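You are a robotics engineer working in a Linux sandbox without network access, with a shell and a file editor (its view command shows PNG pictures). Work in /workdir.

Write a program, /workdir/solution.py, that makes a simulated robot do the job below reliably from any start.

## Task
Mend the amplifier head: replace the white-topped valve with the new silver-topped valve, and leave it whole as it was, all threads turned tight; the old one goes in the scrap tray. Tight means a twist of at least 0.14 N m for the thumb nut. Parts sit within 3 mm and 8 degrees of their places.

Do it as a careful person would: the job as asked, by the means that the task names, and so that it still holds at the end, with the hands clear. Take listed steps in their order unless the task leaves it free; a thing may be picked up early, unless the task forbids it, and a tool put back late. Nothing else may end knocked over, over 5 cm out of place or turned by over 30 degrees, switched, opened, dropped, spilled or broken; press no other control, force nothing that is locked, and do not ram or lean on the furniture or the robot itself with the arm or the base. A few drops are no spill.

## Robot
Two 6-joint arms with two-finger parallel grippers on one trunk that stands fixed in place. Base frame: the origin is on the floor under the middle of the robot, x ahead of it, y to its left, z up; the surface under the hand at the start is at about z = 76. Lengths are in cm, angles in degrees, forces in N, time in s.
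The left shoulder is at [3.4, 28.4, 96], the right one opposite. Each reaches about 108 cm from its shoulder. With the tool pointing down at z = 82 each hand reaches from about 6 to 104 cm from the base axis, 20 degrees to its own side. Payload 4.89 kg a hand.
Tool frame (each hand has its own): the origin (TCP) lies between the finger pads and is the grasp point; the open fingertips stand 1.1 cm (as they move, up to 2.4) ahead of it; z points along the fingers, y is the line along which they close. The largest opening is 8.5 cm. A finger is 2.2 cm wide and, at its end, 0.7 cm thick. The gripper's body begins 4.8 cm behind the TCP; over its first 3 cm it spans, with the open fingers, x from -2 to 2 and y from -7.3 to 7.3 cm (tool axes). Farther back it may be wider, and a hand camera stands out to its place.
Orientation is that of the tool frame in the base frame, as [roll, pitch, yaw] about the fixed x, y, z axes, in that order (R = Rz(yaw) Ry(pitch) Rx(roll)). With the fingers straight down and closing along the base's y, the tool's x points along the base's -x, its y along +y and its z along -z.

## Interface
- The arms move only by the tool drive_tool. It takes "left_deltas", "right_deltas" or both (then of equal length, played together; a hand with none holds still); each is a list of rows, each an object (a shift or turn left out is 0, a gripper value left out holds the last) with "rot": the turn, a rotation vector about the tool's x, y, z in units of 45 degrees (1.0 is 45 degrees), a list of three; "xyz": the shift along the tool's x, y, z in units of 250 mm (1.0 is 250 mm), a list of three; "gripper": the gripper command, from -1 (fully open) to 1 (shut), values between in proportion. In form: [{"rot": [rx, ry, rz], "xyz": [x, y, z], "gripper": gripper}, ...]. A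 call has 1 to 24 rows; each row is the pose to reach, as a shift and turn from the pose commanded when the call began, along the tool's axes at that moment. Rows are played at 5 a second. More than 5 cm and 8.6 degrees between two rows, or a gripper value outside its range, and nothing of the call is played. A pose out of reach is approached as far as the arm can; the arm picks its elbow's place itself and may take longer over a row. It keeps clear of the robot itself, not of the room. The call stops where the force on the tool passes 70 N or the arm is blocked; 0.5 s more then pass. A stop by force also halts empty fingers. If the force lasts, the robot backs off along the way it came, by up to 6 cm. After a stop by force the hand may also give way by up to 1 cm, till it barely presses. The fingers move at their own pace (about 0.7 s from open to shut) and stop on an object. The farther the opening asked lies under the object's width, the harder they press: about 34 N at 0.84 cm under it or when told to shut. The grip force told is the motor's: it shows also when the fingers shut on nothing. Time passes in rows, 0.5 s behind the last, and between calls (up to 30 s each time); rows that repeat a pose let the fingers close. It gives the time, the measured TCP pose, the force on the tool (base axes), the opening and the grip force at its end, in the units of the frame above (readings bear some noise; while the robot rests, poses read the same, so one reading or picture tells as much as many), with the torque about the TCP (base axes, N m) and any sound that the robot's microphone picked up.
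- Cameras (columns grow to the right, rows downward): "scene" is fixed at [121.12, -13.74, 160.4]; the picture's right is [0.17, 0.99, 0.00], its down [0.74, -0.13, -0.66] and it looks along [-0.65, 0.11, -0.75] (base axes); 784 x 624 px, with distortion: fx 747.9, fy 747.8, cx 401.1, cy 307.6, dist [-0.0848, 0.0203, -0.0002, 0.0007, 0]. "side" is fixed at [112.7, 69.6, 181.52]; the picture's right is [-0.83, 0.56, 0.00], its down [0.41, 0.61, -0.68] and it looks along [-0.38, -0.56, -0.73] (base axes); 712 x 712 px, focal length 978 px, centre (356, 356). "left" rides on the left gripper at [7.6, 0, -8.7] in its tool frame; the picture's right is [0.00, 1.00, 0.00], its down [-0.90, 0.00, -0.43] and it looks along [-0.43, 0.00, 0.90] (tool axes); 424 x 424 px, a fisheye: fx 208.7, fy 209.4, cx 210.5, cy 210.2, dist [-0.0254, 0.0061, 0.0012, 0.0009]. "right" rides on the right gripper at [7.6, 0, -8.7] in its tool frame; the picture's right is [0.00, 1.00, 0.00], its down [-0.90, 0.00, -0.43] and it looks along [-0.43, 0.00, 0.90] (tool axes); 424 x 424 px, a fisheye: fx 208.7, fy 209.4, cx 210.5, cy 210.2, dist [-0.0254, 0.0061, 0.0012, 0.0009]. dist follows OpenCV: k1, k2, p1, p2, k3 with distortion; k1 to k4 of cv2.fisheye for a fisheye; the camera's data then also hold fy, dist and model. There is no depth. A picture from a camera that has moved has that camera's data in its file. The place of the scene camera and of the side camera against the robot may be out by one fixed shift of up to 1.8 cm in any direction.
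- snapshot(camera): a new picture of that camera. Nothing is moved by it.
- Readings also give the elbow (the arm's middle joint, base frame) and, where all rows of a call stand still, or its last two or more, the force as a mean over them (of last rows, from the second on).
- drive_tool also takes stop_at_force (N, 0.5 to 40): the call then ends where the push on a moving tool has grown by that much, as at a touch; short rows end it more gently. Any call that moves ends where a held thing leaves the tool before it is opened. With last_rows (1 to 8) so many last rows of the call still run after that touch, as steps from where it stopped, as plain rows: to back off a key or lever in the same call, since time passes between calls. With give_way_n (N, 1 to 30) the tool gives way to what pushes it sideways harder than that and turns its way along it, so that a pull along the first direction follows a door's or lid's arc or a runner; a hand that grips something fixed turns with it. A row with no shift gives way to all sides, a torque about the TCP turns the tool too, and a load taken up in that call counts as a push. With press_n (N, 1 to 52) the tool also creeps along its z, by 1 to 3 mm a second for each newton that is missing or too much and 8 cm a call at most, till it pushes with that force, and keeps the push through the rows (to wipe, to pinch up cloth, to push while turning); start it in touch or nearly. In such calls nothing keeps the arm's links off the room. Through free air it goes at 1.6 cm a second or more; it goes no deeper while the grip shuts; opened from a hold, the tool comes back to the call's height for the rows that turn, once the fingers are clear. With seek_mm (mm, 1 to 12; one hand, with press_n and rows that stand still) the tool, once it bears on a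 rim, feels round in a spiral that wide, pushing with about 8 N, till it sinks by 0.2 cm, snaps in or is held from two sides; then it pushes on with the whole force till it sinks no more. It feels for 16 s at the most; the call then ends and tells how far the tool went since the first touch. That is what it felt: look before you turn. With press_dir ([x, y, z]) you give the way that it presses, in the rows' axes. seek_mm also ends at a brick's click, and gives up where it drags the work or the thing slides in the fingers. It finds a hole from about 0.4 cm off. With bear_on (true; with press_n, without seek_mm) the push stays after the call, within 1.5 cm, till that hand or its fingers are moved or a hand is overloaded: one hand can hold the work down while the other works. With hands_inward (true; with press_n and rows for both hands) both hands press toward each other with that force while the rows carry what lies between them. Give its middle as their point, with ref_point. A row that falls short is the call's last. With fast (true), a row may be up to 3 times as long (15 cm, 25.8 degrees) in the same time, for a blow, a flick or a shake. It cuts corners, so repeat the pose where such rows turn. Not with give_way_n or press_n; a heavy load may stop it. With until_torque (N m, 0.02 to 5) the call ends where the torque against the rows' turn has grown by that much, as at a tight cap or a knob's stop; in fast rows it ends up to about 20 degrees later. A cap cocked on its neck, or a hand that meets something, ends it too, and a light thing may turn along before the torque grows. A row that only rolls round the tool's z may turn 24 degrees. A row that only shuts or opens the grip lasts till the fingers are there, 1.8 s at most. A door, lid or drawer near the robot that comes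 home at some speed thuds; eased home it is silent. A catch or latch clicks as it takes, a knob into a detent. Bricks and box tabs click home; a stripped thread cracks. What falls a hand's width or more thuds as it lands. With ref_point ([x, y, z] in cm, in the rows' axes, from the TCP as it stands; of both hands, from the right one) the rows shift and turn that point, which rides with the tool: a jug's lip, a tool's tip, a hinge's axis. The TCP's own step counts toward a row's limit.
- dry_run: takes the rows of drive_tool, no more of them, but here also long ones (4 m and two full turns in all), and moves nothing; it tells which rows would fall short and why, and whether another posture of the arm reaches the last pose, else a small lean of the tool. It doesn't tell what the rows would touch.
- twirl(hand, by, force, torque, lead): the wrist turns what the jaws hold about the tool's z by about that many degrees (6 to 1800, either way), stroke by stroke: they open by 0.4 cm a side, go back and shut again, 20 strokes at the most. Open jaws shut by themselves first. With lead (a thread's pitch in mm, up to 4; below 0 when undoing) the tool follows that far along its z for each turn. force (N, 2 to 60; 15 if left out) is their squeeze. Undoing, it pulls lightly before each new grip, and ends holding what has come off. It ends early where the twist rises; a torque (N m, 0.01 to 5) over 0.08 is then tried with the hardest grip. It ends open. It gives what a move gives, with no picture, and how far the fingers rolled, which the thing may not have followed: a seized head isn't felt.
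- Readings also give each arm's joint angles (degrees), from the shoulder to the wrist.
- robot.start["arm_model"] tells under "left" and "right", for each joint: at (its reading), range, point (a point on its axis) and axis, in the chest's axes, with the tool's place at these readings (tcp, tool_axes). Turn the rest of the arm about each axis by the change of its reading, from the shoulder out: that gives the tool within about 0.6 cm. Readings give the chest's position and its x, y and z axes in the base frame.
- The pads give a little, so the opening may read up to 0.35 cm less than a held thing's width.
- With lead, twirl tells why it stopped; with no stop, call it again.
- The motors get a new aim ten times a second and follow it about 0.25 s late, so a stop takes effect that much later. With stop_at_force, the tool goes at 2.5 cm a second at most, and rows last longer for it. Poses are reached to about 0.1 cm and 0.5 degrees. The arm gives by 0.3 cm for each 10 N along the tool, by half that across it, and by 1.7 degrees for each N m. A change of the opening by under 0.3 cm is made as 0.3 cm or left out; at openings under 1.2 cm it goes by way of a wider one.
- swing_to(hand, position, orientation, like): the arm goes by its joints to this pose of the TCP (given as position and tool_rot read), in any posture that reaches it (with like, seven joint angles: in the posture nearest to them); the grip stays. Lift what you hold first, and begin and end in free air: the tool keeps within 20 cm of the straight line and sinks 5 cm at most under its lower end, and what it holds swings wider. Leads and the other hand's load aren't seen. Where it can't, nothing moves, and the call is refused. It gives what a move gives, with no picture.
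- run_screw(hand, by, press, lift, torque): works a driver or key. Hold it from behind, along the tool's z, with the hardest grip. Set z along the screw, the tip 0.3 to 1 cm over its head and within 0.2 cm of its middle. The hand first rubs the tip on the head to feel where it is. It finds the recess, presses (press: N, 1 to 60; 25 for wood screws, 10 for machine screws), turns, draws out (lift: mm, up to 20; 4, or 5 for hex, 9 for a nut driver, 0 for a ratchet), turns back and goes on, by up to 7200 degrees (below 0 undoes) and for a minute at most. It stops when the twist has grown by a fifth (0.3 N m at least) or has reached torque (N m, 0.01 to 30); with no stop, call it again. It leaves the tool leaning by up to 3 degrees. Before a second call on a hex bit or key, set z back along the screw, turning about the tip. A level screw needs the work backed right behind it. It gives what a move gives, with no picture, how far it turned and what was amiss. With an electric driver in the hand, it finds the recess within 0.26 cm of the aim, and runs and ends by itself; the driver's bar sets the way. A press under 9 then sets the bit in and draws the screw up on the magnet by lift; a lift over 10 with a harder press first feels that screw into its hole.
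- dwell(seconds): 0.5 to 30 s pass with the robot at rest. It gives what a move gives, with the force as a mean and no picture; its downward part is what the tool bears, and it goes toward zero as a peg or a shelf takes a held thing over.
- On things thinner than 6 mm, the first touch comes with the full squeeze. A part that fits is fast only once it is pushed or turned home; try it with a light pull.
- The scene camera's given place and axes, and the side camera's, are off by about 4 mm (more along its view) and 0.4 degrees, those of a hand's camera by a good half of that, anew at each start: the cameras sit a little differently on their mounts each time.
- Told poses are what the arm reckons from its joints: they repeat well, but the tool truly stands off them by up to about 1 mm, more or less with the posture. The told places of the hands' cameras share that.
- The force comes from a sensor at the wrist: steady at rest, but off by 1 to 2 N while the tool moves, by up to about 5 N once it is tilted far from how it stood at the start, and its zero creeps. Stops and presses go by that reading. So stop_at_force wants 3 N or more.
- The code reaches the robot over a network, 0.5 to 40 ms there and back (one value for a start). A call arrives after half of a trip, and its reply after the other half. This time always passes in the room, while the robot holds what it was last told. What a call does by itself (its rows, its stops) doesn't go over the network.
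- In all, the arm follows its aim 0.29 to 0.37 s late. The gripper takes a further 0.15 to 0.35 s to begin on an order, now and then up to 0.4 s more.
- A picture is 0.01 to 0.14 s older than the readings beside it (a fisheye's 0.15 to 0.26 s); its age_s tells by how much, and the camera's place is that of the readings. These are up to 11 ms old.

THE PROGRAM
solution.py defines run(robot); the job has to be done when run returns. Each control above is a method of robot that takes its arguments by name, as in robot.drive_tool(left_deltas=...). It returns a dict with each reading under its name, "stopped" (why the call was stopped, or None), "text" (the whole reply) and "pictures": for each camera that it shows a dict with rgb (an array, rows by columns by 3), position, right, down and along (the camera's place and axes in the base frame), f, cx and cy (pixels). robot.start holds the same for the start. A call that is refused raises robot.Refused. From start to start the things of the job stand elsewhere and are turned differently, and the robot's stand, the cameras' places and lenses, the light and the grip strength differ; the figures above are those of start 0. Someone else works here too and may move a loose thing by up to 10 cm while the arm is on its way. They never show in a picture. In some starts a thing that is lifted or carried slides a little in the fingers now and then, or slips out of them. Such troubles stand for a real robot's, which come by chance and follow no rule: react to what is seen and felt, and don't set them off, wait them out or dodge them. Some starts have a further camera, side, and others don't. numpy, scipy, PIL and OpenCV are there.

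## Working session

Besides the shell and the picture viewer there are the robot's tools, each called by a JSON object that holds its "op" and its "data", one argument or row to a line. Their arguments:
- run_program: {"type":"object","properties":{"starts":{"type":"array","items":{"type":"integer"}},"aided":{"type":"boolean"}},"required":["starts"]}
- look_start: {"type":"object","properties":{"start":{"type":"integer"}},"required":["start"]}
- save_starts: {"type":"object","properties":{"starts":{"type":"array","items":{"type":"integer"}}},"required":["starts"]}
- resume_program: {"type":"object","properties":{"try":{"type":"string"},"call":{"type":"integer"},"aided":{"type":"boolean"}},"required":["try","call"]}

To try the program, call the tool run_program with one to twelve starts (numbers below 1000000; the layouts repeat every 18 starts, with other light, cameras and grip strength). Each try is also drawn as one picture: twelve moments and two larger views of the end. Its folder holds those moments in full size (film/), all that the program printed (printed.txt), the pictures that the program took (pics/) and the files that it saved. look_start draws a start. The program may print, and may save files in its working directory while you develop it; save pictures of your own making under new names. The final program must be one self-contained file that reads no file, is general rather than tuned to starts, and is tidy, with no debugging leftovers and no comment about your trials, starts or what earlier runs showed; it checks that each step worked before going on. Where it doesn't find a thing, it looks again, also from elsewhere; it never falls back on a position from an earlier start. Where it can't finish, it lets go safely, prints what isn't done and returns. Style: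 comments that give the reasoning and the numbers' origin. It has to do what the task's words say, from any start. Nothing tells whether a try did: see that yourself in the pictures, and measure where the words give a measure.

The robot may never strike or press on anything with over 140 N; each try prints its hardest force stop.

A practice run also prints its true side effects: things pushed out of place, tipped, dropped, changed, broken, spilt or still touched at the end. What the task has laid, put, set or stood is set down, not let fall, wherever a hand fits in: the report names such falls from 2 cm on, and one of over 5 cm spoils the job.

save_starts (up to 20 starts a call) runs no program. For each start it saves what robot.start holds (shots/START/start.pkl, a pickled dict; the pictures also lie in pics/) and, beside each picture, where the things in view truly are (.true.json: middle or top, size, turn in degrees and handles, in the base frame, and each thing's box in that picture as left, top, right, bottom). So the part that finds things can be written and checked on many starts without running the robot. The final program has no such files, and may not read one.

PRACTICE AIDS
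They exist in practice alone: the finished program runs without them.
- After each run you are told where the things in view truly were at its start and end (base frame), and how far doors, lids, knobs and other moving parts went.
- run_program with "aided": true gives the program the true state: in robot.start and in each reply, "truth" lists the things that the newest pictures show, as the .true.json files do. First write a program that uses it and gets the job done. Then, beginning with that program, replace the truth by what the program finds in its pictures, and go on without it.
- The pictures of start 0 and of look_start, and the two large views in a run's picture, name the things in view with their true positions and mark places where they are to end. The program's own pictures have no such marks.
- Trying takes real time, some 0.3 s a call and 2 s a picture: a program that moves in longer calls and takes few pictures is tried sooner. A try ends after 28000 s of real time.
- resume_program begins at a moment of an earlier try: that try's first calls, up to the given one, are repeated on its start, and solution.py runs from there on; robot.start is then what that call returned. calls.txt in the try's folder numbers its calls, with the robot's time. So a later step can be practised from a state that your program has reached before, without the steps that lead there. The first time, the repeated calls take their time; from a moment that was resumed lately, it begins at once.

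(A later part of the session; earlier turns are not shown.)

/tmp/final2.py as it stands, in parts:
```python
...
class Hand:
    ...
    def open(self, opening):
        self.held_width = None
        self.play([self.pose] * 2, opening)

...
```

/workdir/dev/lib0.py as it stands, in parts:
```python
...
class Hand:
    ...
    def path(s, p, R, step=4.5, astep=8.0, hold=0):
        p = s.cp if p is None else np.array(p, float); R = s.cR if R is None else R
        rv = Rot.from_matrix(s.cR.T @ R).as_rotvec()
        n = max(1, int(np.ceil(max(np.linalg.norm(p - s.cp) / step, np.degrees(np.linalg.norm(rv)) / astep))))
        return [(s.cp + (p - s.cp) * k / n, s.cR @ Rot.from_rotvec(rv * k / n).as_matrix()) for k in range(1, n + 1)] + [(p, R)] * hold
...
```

View /workdir/runs/066_start166/film.png

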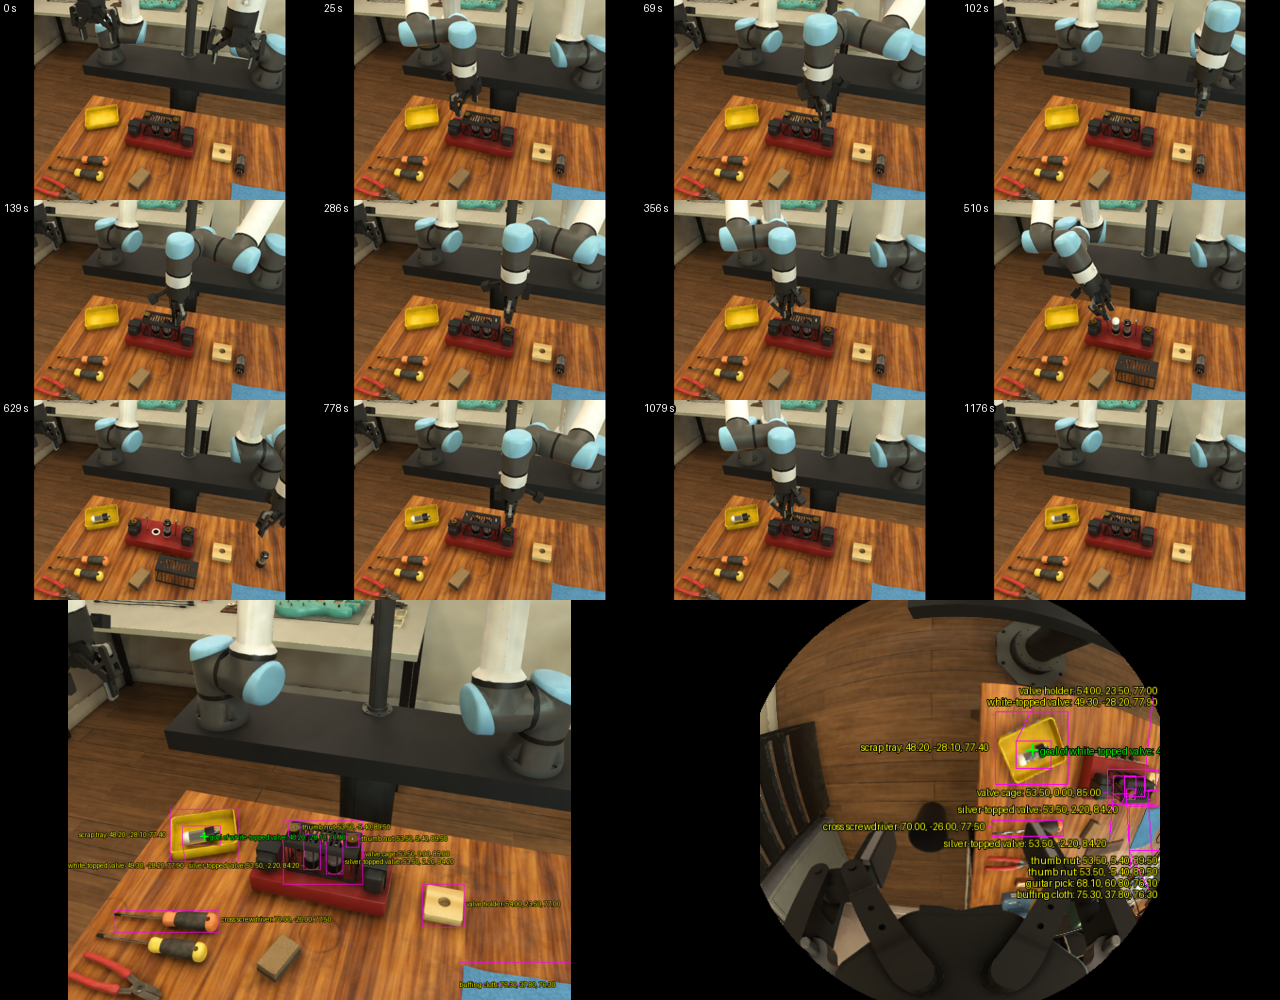

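```bash
cd /workdir && for s in 156 157 162 166 167 160 158; do echo "== $s"; grep -v drive_tool runs/066_start$s/calls.txt | awk '{printf "%s:%s@%d ", $1, substr($4,1,4), $2} END {print ""}'; done; ls runs/066_start157/pics | head -80 | tr '\n' ' '; cat dev/sheet.py
```

```text
== 156
4:snap@4 7:snap@8 10:snap@10 13:snap@15 16:snap@19 19:snap@24 22:snap@29 28:snap@40 31:snap@47 34:snap@51 37:snap@56 40:snap@60 45:snap@72 48:snap@78 52:snap@87 55:snap@94 59:snap@102 62:snap@108 65:snap@113 74:twir@138 105:twir@236 107:dry_@237 126:twir@280 157:twir@380 159:dry_@382 179:dry_@418 180:dry_@419 199:snap@457 203:snap@465 206:snap@469 209:snap@474 210:dry_@475 211:dry_@476 222:snap@498 231:snap@513 233:dry_@517 237:snap@525 253:snap@554 256:snap@561 259:snap@566 260:dry_@567 263:snap@571 279:dry_@606 284:snap@615 309:dry_@673 314:snap@682 327:twir@732 353:twir@828 354:twir@841 364:dry_@859 367:snap@864 380:twir@906 406:twir@1009 407:twir@1022 
== 157
4:snap@4 7:snap@7 10:snap@9 13:snap@14 16:snap@19 19:snap@23 22:snap@28 27:snap@39 30:snap@45 33:snap@50 36:snap@54 39:snap@59 44:snap@70 47:snap@76 51:snap@85 54:snap@92 58:snap@99 61:snap@105 64:snap@110 73:twir@134 104:twir@228 106:dry_@230 125:twir@272 156:twir@371 158:dry_@372 178:dry_@407 179:dry_@407 198:snap@446 202:snap@454 205:snap@458 208:snap@463 209:dry_@465 220:snap@487 229:snap@502 231:dry_@506 234:snap@510 238:snap@517 241:snap@522 244:snap@527 245:dry_@529 248:snap@533 264:snap@562 267:snap@568 270:snap@573 271:dry_@574 274:snap@577 291:dry_@614 295:snap@618 333:dry_@708 338:snap@716 351:twir@769 377:twir@861 378:twir@874 388:dry_@892 391:snap@897 403:twir@935 429:twir@1036 430:twir@1048 
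== 162
4:snap@5 7:snap@8 10:snap@10 13:snap@15 16:snap@20 19:snap@24 22:snap@29 27:snap@41 30:snap@47 33:snap@52 36:snap@56 39:snap@61 44:snap@72 47:snap@79 51:snap@88 54:snap@95 58:snap@103 61:snap@110 64:snap@114 73:twir@139 104:twir@238 106:dry_@239 125:twir@283 156:twir@369 158:dry_@371 178:dry_@408 179:dry_@408 198:snap@446 202:snap@455 205:snap@460 208:snap@465 209:dry_@466 220:snap@490 229:snap@507 233:snap@516 245:snap@534 248:snap@541 251:snap@546 252:dry_@548 255:snap@553 271:snap@585 274:snap@591 277:snap@595 278:dry_@597 281:snap@601 298:dry_@650 303:snap@659 341:dry_@751 346:snap@760 358:twir@805 384:twir@906 385:twir@919 395:dry_@935 398:snap@941 411:twir@982 437:twir@1073 438:twir@1085 
== 166
4:snap@5 7:snap@9 10:snap@11 13:snap@16 16:snap@21 19:snap@25 22:snap@30 27:snap@41 30:snap@48 33:snap@52 36:snap@57 39:snap@62 44:snap@73 47:snap@80 51:snap@88 54:snap@95 58:snap@102 61:snap@109 64:snap@114 73:twir@139 94:twir@248 95:twir@271 97:dry_@272 116:twir@314 147:twir@413 149:dry_@415 171:dry_@455 172:dry_@456 189:snap@490 192:snap@495 195:snap@499 198:snap@504 199:dry_@505 200:dry_@506 211:snap@530 220:snap@546 222:dry_@549 225:snap@553 238:dry_@577 243:snap@587 260:snap@622 263:snap@629 266:snap@634 267:dry_@635 270:snap@639 286:dry_@673 290:snap@677 328:dry_@766 333:snap@775 345:snap@794 349:snap@807 353:snap@817 354:dry_@818 357:snap@821 369:twir@868 395:twir@971 396:twir@983 406:dry_@999 409:snap@1004 422:twir@1045 448:twir@1147 449:twir@1159 
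== 167
4:snap@5 7:snap@8 10:snap@10 13:snap@16 16:snap@20 19:snap@25 22:snap@29 27:snap@41 30:snap@47 33:snap@52 36:snap@56 39:snap@61 44:snap@72 47:snap@79 51:snap@88 54:snap@95 58:snap@102 61:snap@108 64:snap@113 73:twir@138 104:twir@237 106:dry_@238 125:twir@280 156:twir@367 158:dry_@368 180:dry_@410 181:dry_@410 198:snap@445 201:snap@449 204:snap@453 207:snap@458 208:dry_@459 219:snap@483 228:snap@500 230:dry_@504 233:snap@509 249:snap@540 252:snap@547 255:snap@552 256:dry_@553 259:snap@556 282:dry_@630 286:snap@633 304:dry_@673 307:snap@678 344:dry_@764 349:snap@772 362:twir@824 388:twir@925 389:twir@938 400:dry_@956 403:snap@961 415:twir@1000 441:twir@1105 442:twir@1117 
== 160
4:snap@6 7:snap@9 10:snap@11 13:snap@16 16:snap@21 19:snap@26 22:snap@30 27:snap@42 30:snap@48 33:snap@53 36:snap@58 39:snap@62 44:snap@73 47:snap@80 51:snap@90 54:snap@96 58:snap@104 61:snap@110 64:snap@115 73:twir@139 104:twir@239 106:dry_@240 125:twir@283 156:twir@383 158:dry_@384 178:dry_@421 179:dry_@422 199:snap@466 202:snap@470 205:snap@474 208:snap@479 209:dry_@481 220:snap@505 229:snap@523 231:dry_@527 234:snap@532 247:dry_@556 251:snap@562 267:snap@591 270:snap@597 273:snap@602 274:dry_@603 277:snap@606 294:dry_@642 298:snap@646 336:dry_@738 341:snap@746 353:twir@792 379:twir@898 380:twir@910 391:dry_@927 394:snap@931 407:twir@995 433:twir@1100 434:twir@1112 
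== 158
4:snap@5 7:snap@8 10:snap@10 13:snap@15 16:snap@20 19:snap@24 22:snap@28 27:snap@40 30:snap@46 33:snap@50 36:snap@55 39:snap@59 44:snap@70 47:snap@77 51:snap@87 54:snap@93 58:snap@101 61:snap@108 64:snap@112 73:twir@136 104:twir@221 106:dry_@222 125:twir@264 156:twir@349 158:dry_@350 180:dry_@393 181:dry_@395 198:snap@430 201:snap@435 204:snap@439 207:snap@444 208:dry_@445 219:snap@467 228:snap@483 230:dry_@487 233:snap@492 246:dry_@518 250:snap@524 267:snap@557 270:snap@563 273:snap@568 274:dry_@570 277:snap@574 296:dry_@621 299:snap@626 337:dry_@719 342:snap@727 354:twir@772 380:twir@872 381:twir@884 392:dry_@901 395:snap@906 407:twir@952 433:twir@1040 434:twir@1052 
000_left.json 000_left.png 000_right.json 000_right.png 000_scene.json 000_scene.png 000_side.json 000_side.png 004_right.json 004_right.png 008_right.json 008_right.png 011_right.json 011_right.png 015_right.json 015_right.png 019_right.json 019_right.png 022_right.json 022_right.png 026_right.json 026_right.png 032_left.json 032_left.png 036_left.json 036_left.png 040_left.json 040_left.png 043_left.json 043_left.png 047_left.json 047_left.png 053_left.json 053_left.png 057_left.json 057_left.png 062_right.json 062_right.png 066_right.json 066_right.png 071_left.json 071_left.png 075_left.json 075_left.png 079_left.json 079_left.png 233_left.json 233_left.png 237_right.json 237_right.png 240_right.json 240_right.png 244_right.json 244_right.png 257_right.json 257_right.png 266_right.json 266_right.png 271_left.json 271_left.png 276_left.json 276_left.png 279_left.json 279_left.png 282_left.json 282_left.png 286_left.json 286_left.png 303_left.json 303_left.png 306_left.json 306_left.png 310_left.json 310_left.png 314_left.json 314_left.png 336_left.json 336_left.png 382_left.json 382_left.png import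 sys,pickle,cv2,numpy as np
# sheet.py out cols scale hand tag starts...
out,cols,sc,hand,tag=sys.argv[1],int(sys.argv[2]),float(sys.argv[3]),sys.argv[4],sys.argv[5]
ims=[]
for s in sys.argv[6:]:
    d=pickle.load(open(f'runs/012_start{s}/views.pkl','rb'))['data']
    for v in d:
        if (hand=='*' or v['hand']==hand) and (tag=='*' or v['tag']==tag):
            im=cv2.resize(v['pic']['rgb'][...,::-1],None,fx=sc,fy=sc,interpolation=cv2.INTER_AREA if sc<1 else cv2.INTER_CUBIC).copy()
            cv2.putText(im,f"{s} {v['hand']} {v['tag']}",(3,12),cv2.FONT_HERSHEY_SIMPLEX,0.45,(0,255,0),1); ims.append(im)
h,w=ims[0].shape[:2]; rows=(len(ims)+cols-1)//cols
M=np.zeros((rows*h,cols*w,3),np.uint8)
for k,i in enumerate(ims): M[k//cols*h:k//cols*h+h,k%cols*w:k%cols*w+w]=i
cv2.imwrite(out,M)
```

```bash
cd /workdir && python3 - <<'E'
import glob,cv2,numpy as np,os
def snaps(s):
    calls=[l.split() for l in open(f'runs/066_start{s}/calls.txt') if 'snapshot' in l]
    pics=[p for p in sorted(glob.glob(f'runs/066_start{s}/pics/*.png')) if not os.path.basename(p).startswith('000')]
    assert len(calls)==len(pics),(len(calls),len(pics))
    return {int(c[0]):p for c,p in zip(calls,pics)}
rows=[]
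for s,cs in ((157,(58,234,238,248)),(162,(58,233,245,255)),(166,(333,345,349,357))):
    d=snaps(s); r=[]
    for c in cs:
        im=cv2.imread(d[c]); cv2.putText(im,f'{s} call {c}',(3,14),0,0.55,(0,255,0),2); r.append(im)
    rows.append(np.hstack(r))
cv2.imwrite('/tmp/refinds.png',np.vstack(rows))
E
sed -n 330,347p runs/066_start166/calls.txt | tr '\n' ';'; echo; sed -n 229,246p runs/066_start162/calls.txt | tr '\n' ';'
```

```text
330 772.8 s drive_tool;331 773.9 s drive_tool;332 775.0 s drive_tool;333 775.0 s snapshot;334 776.6 s drive_tool;335 777.7 s drive_tool;336 780.9 s drive_tool;337 782.6 s drive_tool;338 784.2 s drive_tool;339 785.7 s drive_tool;340 787.4 s drive_tool;341 788.8 s drive_tool;342 789.9 s drive_tool;343 793.4 s drive_tool;344 794.5 s drive_tool;345 794.5 s snapshot;346 801.0 s drive_tool;347 805.9 s drive_tool;
229 507.9 s snapshot;230 511.8 s drive_tool;231 515.7 s drive_tool;232 516.7 s drive_tool;233 516.8 s snapshot;234 517.7 s drive_tool;235 518.8 s drive_tool;236 522.1 s drive_tool;237 524.2 s drive_tool;238 526.9 s drive_tool;239 528.3 s drive_tool;240 529.8 s drive_tool;241 530.9 s drive_tool;242 532.4 s drive_tool;243 533.8 s drive_tool;244 534.9 s drive_tool;245 534.9 s snapshot;246 540.6 s drive_tool;
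```

View /tmp/refinds.png

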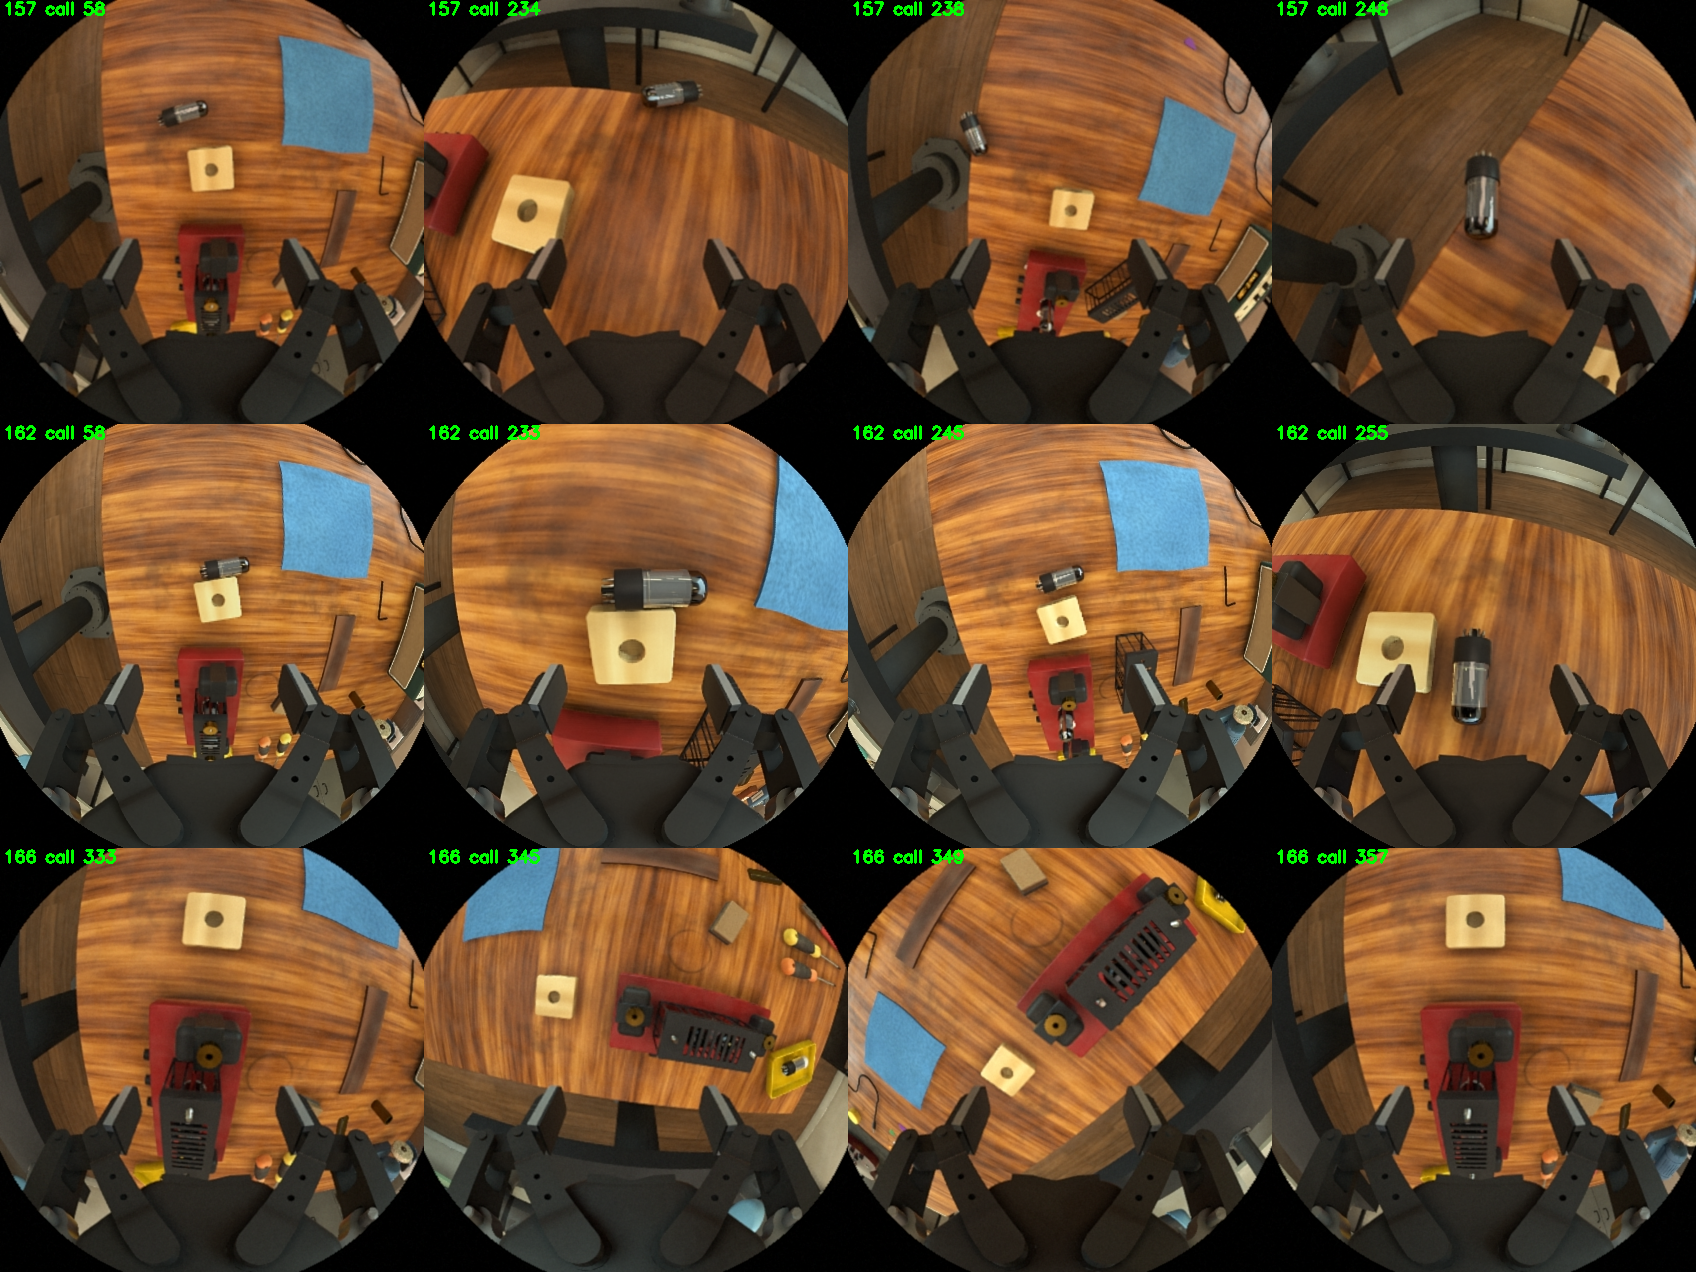

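```bash
cd /workdir && for s in 155 161 163 164 165; do echo "== $s"; grep -v drive_tool runs/066_start$s/calls.txt | awk '$1>150{printf "%s:%s@%d ", $1, substr($4,1,4), $2} END {print ""}'; done; sed -n 256,287p runs/066_start167/calls.txt | tr '\n' ';'
cat > solution.py <<'E'
def run(robot):
    print(robot.start['text'])
E
```

```text
== 155
156:twir@386 158:dry_@388 180:dry_@434 197:snap@470 200:snap@476 203:snap@480 206:snap@485 207:dry_@487 218:snap@512 227:snap@528 229:dry_@533 232:snap@540 249:snap@574 252:snap@580 255:snap@585 256:dry_@587 259:snap@590 287:dry_@667 291:snap@672 315:dry_@726 320:snap@735 332:twir@783 358:twir@887 359:twir@900 370:dry_@918 373:snap@923 385:twir@971 411:twir@1074 412:twir@1087 
== 161
156:twir@356 158:dry_@357 178:dry_@394 179:dry_@395 199:snap@437 202:snap@443 205:snap@447 208:snap@451 209:dry_@453 220:snap@476 229:snap@492 231:dry_@495 234:snap@500 250:snap@530 253:snap@536 256:snap@541 257:dry_@543 260:snap@546 277:dry_@586 281:snap@590 307:dry_@653 312:snap@661 325:twir@711 351:twir@801 352:twir@813 362:dry_@831 365:snap@835 377:twir@880 403:twir@970 404:twir@982 
== 163
159:twir@390 161:dry_@392 181:dry_@430 182:dry_@431 201:snap@472 205:snap@481 208:snap@486 211:snap@491 212:dry_@492 223:snap@516 232:snap@533 234:dry_@538 237:snap@544 253:snap@577 256:snap@582 259:snap@587 260:dry_@588 263:snap@591 279:dry_@624 283:snap@628 321:dry_@725 326:snap@734 338:twir@782 364:twir@886 365:twir@898 376:dry_@917 379:snap@922 391:twir@961 417:twir@1064 418:twir@1076 
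== 164
156:twir@373 158:dry_@375 178:dry_@413 179:dry_@415 198:snap@456 201:snap@461 204:snap@465 207:snap@470 208:dry_@472 219:snap@497 228:snap@514 230:dry_@519 233:snap@524 246:dry_@549 250:snap@555 267:snap@589 270:snap@595 273:snap@600 274:dry_@601 277:snap@605 294:dry_@655 298:snap@660 323:dry_@719 328:snap@727 340:twir@774 366:twir@868 367:twir@880 377:dry_@900 380:snap@905 392:twir@951 418:twir@1055 419:twir@1068 
== 165
156:twir@389 158:dry_@390 178:dry_@428 179:dry_@429 199:snap@472 202:snap@477 205:snap@482 208:snap@487 209:dry_@488 220:snap@512 229:snap@528 231:dry_@533 234:snap@538 251:snap@573 254:snap@579 257:snap@584 258:dry_@586 261:snap@590 277:dry_@624 282:snap@633 307:dry_@691 312:snap@699 324:twir@746 350:twir@850 351:twir@862 361:dry_@878 364:snap@883 377:twir@948 403:twir@1040 404:twir@1053 
256 553.5 s dry_run;257 555.7 s drive_tool;258 556.8 s drive_tool;259 556.8 s snapshot;260 558.5 s drive_tool;261 559.5 s drive_tool;262 562.8 s drive_tool;263 564.5 s drive_tool;264 566.7 s drive_tool;265 567.8 s drive_tool;266 573.2 s drive_tool;267 577.3 s drive_tool;268 578.1 s drive_tool;269 582.4 s drive_tool;270 599.9 s drive_tool;271 602.5 s drive_tool;272 605.2 s drive_tool;273 608.1 s drive_tool;274 609.8 s drive_tool;275 615.2 s drive_tool;276 619.3 s drive_tool;277 620.7 s drive_tool;278 625.3 s drive_tool;279 626.7 s drive_tool;280 628.4 s drive_tool;281 629.4 s drive_tool;282 630.4 s dry_run;283 631.5 s drive_tool;284 632.7 s drive_tool;285 633.8 s drive_tool;286 633.8 s snapshot;287 635.3 s drive_tool;
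```

{"op": "resume_program", "data": {
  "try": "066_start166",
  "call": 338
}}

```text
start 166: the program ran to its end; ended at 784 s after 0 calls; force stops 0; side effects: none; picture: runs/067_start166/film.png
truly, at the start (base frame, cm): valve cage middle [53.5, 0.0, 85.0], turned -90.0 degrees; silver-topped valve middle [53.5, 2.2, 84.2], turned -90.0 degrees; silver-topped valve middle [58.0, 30.4, 77.6], turned -127.0 degrees; thumb nut middle [53.5, 5.4, 89.5], turned -90.0 degrees; thumb nut middle [53.5, -5.4, 89.5], turned -90.0 degrees; white-topped valve middle [53.5, -2.2, 84.2], turned -90.0 degrees; scrap top [48.2, -28.1, 76.4], turned -63.0 degrees; valve holder middle [54.0, 23.5, 77.0], turned -90.0 degrees; amp head middle [52.8, 0.0, 83.1], turned -90.0 degrees; scrap tray middle [48.2, -28.1, 77.4], turned -63.0 degrees; cross screwdriver middle [70.0, -26.0, 77.5], turned -82.0 degrees
truly, at the end (base frame, cm): valve cage middle [53.5, 0.0, 85.0], turned -90.0 degrees; silver-topped valve middle [53.5, 2.2, 84.2], turned -90.0 degrees; silver-topped valve middle [53.5, -2.2, 84.2], turned -130.0 degrees; thumb nut middle [54.7, 10.1, 86.7], turned -78.0 degrees; thumb nut middle [54.8, -10.2, 85.7], turned -85.0 degrees; white-topped valve middle [49.3, -28.2, 77.9], turned 24.0 degrees; scrap top [48.2, -28.1, 76.4], turned -63.0 degrees; amp head middle [52.8, 0.0, 83.1], turned -90.0 degrees; valve holder middle [54.0, 23.5, 77.0], turned -90.0 degrees; sanding block middle [72.0, -3.0, 77.3], turned -20.0 degrees; rosewood blank middle [82.0, 10.0, 76.3], turned -87.0 degrees; buffing cloth middle [75.3, 37.8, 76.3], its own corners [[64.6, 47.4, 76.3], [65.4, 27.8, 76.3], [85.3, 28.5, 76.3], [84.5, 48.2,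 76.3]], 100% lying open; scrap tray middle [48.2, -28.1, 77.4], turned -63.0 degrees; brass control plate middle [86.0, -10.0, 76.1], turned -70.0 degrees; cross screwdriver middle [70.0, -26.0, 77.5], turned -82.0 degrees; hex key middle [93.0, 24.0, 76.2], turned -80.0 degrees
time_s: 784.2
left_position: [54.66, 10.09, 90.18]
left_tool_rot: [179.8, 0.0, 95.3]
left_contact_force: [0.2, 0.2, 0.5]
left_moment: [-0.01, 0.04, -0.03]
left_width: 0.0
left_grasp_force: 25.0
left_joint angles: [20.0, 19.2, 0.0, 104.5, 123.9, 90.1, -64.7]
left_elbow: [18.89, 36.61, 136.11]
right_position: [47.96, -45.02, 109.92]
right_tool_rot: [179.8, 0.1, 179.9]
right_contact_force: [0.3, -0.2, 0.1]
right_moment: [0.05, 0.03, 0.0]
right_width: 8.53
right_grasp_force: 0.1
right_joint angles: [-22.8, -12.5, 0.0, 107.4, 94.9, 89.8, -22.7]
right_elbow: [-2.2, -37.79, 137.52]
left joints allow a turn about the tool's z of: [110.0, -240.0]
chest position: [-0.0, -0.0, 96.01]
chest axes: [[1.0, 0.0, 0.0], [0.0, 1.0, 0.0], [0.0, 0.0, 1.0]]
stopped in row 4 (left hand): the held thing left the tool; the commanded pose is now the measured one
```

```bash
cd /workdir && for r in "156 260 281" "155 256 292" "167 256 306" "158 274 300"; do set -- $r; echo "== $1"; sed -n "$2,$3p" runs/066_start$1/calls.txt | awk '{if(p)printf "%s:%s(%.1f) ", $1, substr($4,1,3), $2-p; p=$2} END {print ""}'; done
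```

```text
== 156
261:dri(2.4) 262:dri(1.1) 263:sna(0.0) 264:dri(1.7) 265:dri(1.1) 266:dri(3.2) 267:dri(2.3) 268:dri(2.4) 269:dri(1.0) 270:dri(5.5) 271:dri(3.8) 272:dri(0.9) 273:dri(4.6) 274:dri(2.7) 275:dri(0.9) 276:dri(2.5) 277:dri(1.6) 278:dri(1.1) 279:dry(0.2) 280:dri(1.1) 281:dri(5.4) 
== 155
257:dri(2.5) 258:dri(1.1) 259:sna(0.0) 260:dri(1.6) 261:dri(1.1) 262:dri(3.3) 263:dri(1.7) 264:dri(2.2) 265:dri(1.1) 266:dri(5.5) 267:dri(2.5) 268:dri(1.1) 269:dri(4.3) 270:dri(17.3) 271:dri(2.6) 272:dri(0.9) 273:dri(1.5) 274:dri(1.7) 275:dri(1.1) 276:dri(1.1) 277:dri(4.5) 278:dri(4.1) 279:dri(3.5) 280:dri(2.7) 281:dri(1.1) 282:dri(0.9) 283:dri(1.3) 284:dri(3.6) 285:dri(2.7) 286:dri(1.1) 287:dry(0.2) 288:dri(0.8) 289:dri(3.7) 290:dri(1.1) 291:sna(0.0) 292:dri(1.8) 
== 167
257:dri(2.2) 258:dri(1.1) 259:sna(0.0) 260:dri(1.7) 261:dri(1.0) 262:dri(3.3) 263:dri(1.7) 264:dri(2.2) 265:dri(1.1) 266:dri(5.4) 267:dri(4.1) 268:dri(0.8) 269:dri(4.3) 270:dri(17.5) 271:dri(2.6) 272:dri(2.7) 273:dri(2.9) 274:dri(1.7) 275:dri(5.4) 276:dri(4.1) 277:dri(1.4) 278:dri(4.6) 279:dri(1.4) 280:dri(1.7) 281:dri(1.0) 282:dry(1.0) 283:dri(1.1) 284:dri(1.2) 285:dri(1.1) 286:sna(0.0) 287:dri(1.5) 288:dri(1.0) 289:dri(3.3) 290:dri(1.6) 291:dri(2.2) 292:dri(1.1) 293:dri(5.4) 294:dri(4.1) 295:dri(0.8) 296:dri(4.8) 297:dri(2.7) 298:dri(0.8) 299:dri(2.3) 300:dri(1.7) 301:dri(1.0) 302:dri(1.2) 303:dri(4.1) 304:dry(0.0) 305:dri(4.1) 306:dri(1.0) 
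== 158
275:dri(3.0) 276:dri(1.0) 277:sna(0.0) 278:dri(1.5) 279:dri(1.0) 280:dri(3.2) 281:dri(1.6) 282:dri(2.1) 283:dri(1.0) 284:dri(5.4) 285:dri(4.2) 286:dri(0.8) 287:dri(4.1) 288:dri(8.3) 289:dri(2.6) 290:dri(0.8) 291:dri(2.2) 292:dri(1.6) 293:dri(1.0) 294:dri(1.3) 295:dri(4.4) 296:dry(0.0) 297:dri(4.6) 298:dri(1.0) 299:sna(0.0) 300:dri(1.5) 
```

{"op": "resume_program", "data": {
  "try": "066_start167",
  "call": 273
}}

```text
start 167: the program ran to its end; ended at 608 s after 0 calls; force stops 0; side effects: va valve1 is still touched; picture: runs/068_start167/film.png
truly, at the start (base frame, cm): valve cage middle [73.5, 0.0, 85.0], turned -90.0 degrees; silver-topped valve middle [73.5, 2.2, 84.2], turned -90.0 degrees; silver-topped valve middle [74.0, 32.5, 77.5], turned -36.0 degrees; thumb nut middle [73.5, 5.4, 89.5], turned -90.0 degrees; thumb nut middle [73.5, -5.4, 89.5], turned -90.0 degrees; white-topped valve middle [73.5, -2.2, 84.2], turned -90.0 degrees; scrap top [66.3, -24.6, 76.4], turned -115.0 degrees; scrap tray middle [66.3, -24.6, 77.4], turned -115.0 degrees; valve holder middle [74.0, 23.5, 77.0], turned -90.0 degrees; amp head middle [72.8, 0.0, 83.1], turned -90.0 degrees
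truly, at the end (base frame, cm): valve cage middle [84.5, -13.5, 80.0], turned -120.0 degrees; silver-topped valve middle [73.5, 2.2, 84.2], turned -90.0 degrees; silver-topped valve middle [73.7, -2.0, 84.4], turned -39.0 degrees; thumb nut middle [74.8, 10.1, 86.7], turned -23.0 degrees; thumb nut middle [74.7, -10.2, 85.7], turned -158.0 degrees; white-topped valve middle [65.5, -24.7, 77.9], turned 157.0 degrees; scrap top [66.3, -24.6, 76.4], turned -115.0 degrees; amp head middle [72.8, 0.0, 83.1], turned -90.0 degrees; sanding block middle [92.0, -3.0, 77.3], turned -20.0 degrees; scrap tray middle [66.3, -24.6, 77.4], turned -115.0 degrees; valve holder middle [74.0, 23.5, 77.0], turned -90.0 degrees; cross screwdriver middle [90.0, -26.0, 77.5], turned -82.0 degrees; rosewood blank middle [102.0, 10.0, 76.3], turned -87.0 degrees; flat screwdriver middle [95.5, -26.0, 77.5], turned -86.0 degrees; brass control plate middle [106.0, -10.0, 76.1], turned -70.0 degrees; brass slide middle [113.0, -3.0, 79.0], turned -90.0 degrees
time_s: 608.1
left_position: [73.76, -1.61, 87.52]
left_tool_rot: [179.9, -1.0, -89.8]
left_contact_force: [-15.0, -2.3, 2.4]
left_moment: [-0.16, 0.72, -0.07]
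left_width: 2.85
left_grasp_force: 35.7
left_joint angles: [22.9, 48.9, 0.0, 59.3, 108.6, 89.0, 113.1]
left_elbow: [35.3, 28.9, 123.91]
right_position: [47.96, -44.89, 110.05]
right_tool_rot: [179.8, -0.2, 179.6]
right_contact_force: [0.0, -0.2, 0.9]
right_moment: [0.02, 0.0, 0.02]
right_width: 8.52
right_grasp_force: 0.1
right_joint angles: [-22.5, -12.3, 0.0, 107.0, 94.5, 89.9, -22.1]
right_elbow: [-2.1, -37.91, 137.51]
left joints allow a turn about the tool's z of: [280.0, -60.0]
chest position: [-0.03, -0.01, 95.99]
chest axes: [[1.0, 0.0, 0.0004], [0.0, 1.0, 0.0001], [-0.0004, -0.0001, 1.0]]
```

```bash
cd /workdir && cp /tmp/final2.py solution.py && cat src/dbg.py && cat dev/lg && ls runs | tail -70 | tr '\n' ' '
```

```text
import time, traceback, pickle
np.set_printoptions(precision=2, suppress=True, linewidth=250, legacy='1.25')
_D = {'t': 0.0, 'n': 0, 'truth': [], 'log': None}
def _f(x):
    if isinstance(x, (float, np.floating)): return f'{x:.2f}'
    if isinstance(x, (list, tuple)): return '(' + ' '.join(_f(y) for y in x) + ')'
    if isinstance(x, dict): return ' '.join(f'{k}={_f(v)}' for k, v in x.items())
    return str(x)
def dbg(*a, mark='*'):
    if _D['log'] is None: _D['log'] = open('log.txt', 'w')
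    _D['log'].write(f"{mark}{_D['n']} [{_D['t']:.0f}] " + ' '.join(_f(x) for x in a) + '\n'); _D['log'].flush()
def dbg_start(robot):
    _D['robot'] = robot; _D['t0'] = time.time()
    for name in ('drive_tool', 'snapshot', 'twirl', 'dwell', 'dry_run'):
        def wrapped(_g=getattr(robot, name), _name=name, **kw):
            r = _g(**kw); _D['n'] += 1
            _D['t'] = r.get('time_s', _D['t'])
            if _name == 'dry_run': _D['dry'] = r['text'][:200]
            if _name == 'snapshot':
                _D['truth'] = r.get('truth', []); dbg('snap', kw['camera'], mark=' ')
            return r
        setattr(robot, name, wrapped)
def dbg_call(h, poses, opening, options):
    r = h.reply
    extra = {k: v for k, v in r.items() if k not in ('text', 'truth', 'pictures', 'time_s', 'stopped') and not k.startswith(('left_', 'right_', 'chest')) and 'allow a turn' not in k}
    goal = '' if poses is None else f'{len(poses)}x {poses[-1].place} {poses[-1].yaw:.0f} {poses[-1].lean:.0f} err {h.place - poses[-1].place}'
    dbg(h.name[0], goal or h.place, f'o={opening} w={h.width} gf={r[h.name + "_grasp_force"]} f={r[h.name + "_contact_force"]} m={r[h.name + "_moment"][2]}', {k: v for k, v in options.items() if k != 'press_dir'}, extra, r['stopped'] or '', mark='!' if extra.get('heard') or (r['stopped'] and 'stop_at_force' not in options) or poses is None else ' ')
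def dbg_truth(name, thing, hand=None):
    if 'truth' not in _D['robot'].start: return
    if hand is not None: hand.robot.snapshot(camera=hand.name)
    key = _key(name)
    t = [t for t in _D['truth'] if t['name'].startswith(key)]
    if hand is None and t: t = [min(t, key=lambda t: gap(t['centre'], thing.place))]
    dbg('  truth', name, thing.place, thing.yaw, [(np.array(x['centre']), x['yaw'], x['tilt']) for x in t])
def dbg_fail(): dbg(traceback.format_exc()[-1200:])
def dbg_end(job):
    dbg('END real', time.time() - _D['t0'])
def dbg_held(hold, tag):
    h = hold.hand
    if 'truth' not in _D['robot'].start: return
    _D['robot'].snapshot(camera=h.name)
    p = hold.load(h.pose); mid = (p.min(axis=0) + p.max(axis=0)) / 2
    t = [t for t in _D['truth'] if 'centre' in t and gap(t['centre'], mid) < 12 and t['name'].startswith(_key(hold.name))]
    if not t: return dbg('   held', tag, 'none', mark='+')
    t = min(t, key=lambda t: np.linalg.norm(np.array(t['centre']) - mid))
    dbg('   held', tag, t['name'][:8], (np.array(t['centre']) - mid), f"w={h.width} yaw {t['yaw']:.0f} tilt {t['tilt']} hand {h.pose.yaw:.0f} {h.pose.lean:.0f}", mark='+')
def _key(name): return {'new valve': 'silver', 'old valve': 'white', 'cage': 'valve cage', 'tray': 'scrap tray', 'holder': 'valve holder'}.get(name, 'thumb nut')
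def dbg_shape(t): return ([k for k, v in globals().items() if v is t.shape] + ['T' + k for k, v in TRANSFORMERS.items() if v is t.shape])[0]
def dbg_map(s):
    im = np.dstack([s.bare * 200] * 3).astype(np.uint8)
    im[..., 2] = np.maximum(im[..., 2], s.bench.cover([p for t in s.things.values() for p in t.parts()]) * 255)
    cv2.imwrite('map.png', cv2.resize(im[::-1, ::-1], None, fx=2, fy=2, interpolation=cv2.INTER_NEAREST))
    pickle.dump({'bare': s.bare, 'things': {k: (dbg_shape(t), t.place, t.yaw) for k, t in s.things.items()}, 'hands': [(h.mount, h.studs) for h in s.hands]}, open('state.pkl', 'wb'))
def dbg_lost(h):
    dbg('LOST', h.name, h.place, h.width)
    if 'truth' not in _D['robot'].start: return
    _D['robot'].dwell(seconds=2); _D['robot'].snapshot(camera='scene')
    dbg('  all', [(t['name'][:8], np.array(t['centre']), t['yaw'], t['tilt']) for t in _D['truth'] if t['name'].startswith(('silver', 'white', 'valve c', 'thumb'))])
#!/bin/bash
grep '^[*!+]' runs/$1/log.txt | grep -v "whiteness" | cut -c1-${2:-230}
056_start109 056_start110 056_start111 056_start112 056_start113 056_start114 056_start115 056_start116 056_start117 056_start118 056_start119 057_start113 058_start120 058_start121 058_start122 058_start123 058_start124 058_start125 058_start126 058_start127 058_start128 058_start129 058_start130 058_start131 059_start123 060_start117 060_start119 060_start123 060_start126 061_start132 061_start133 061_start134 061_start135 061_start136 061_start137 061_start138 061_start139 061_start140 061_start141 061_start142 061_start143 062_start141 063_start144 063_start145 063_start146 063_start147 063_start148 063_start149 063_start150 063_start151 063_start152 063_start153 063_start154 063_start159 064_start149 065_start149 066_start155 066_start156 066_start157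 066_start158 066_start160 066_start161 066_start162 066_start163 066_start164 066_start165 066_start166 066_start167 067_start166 068_start167 
```

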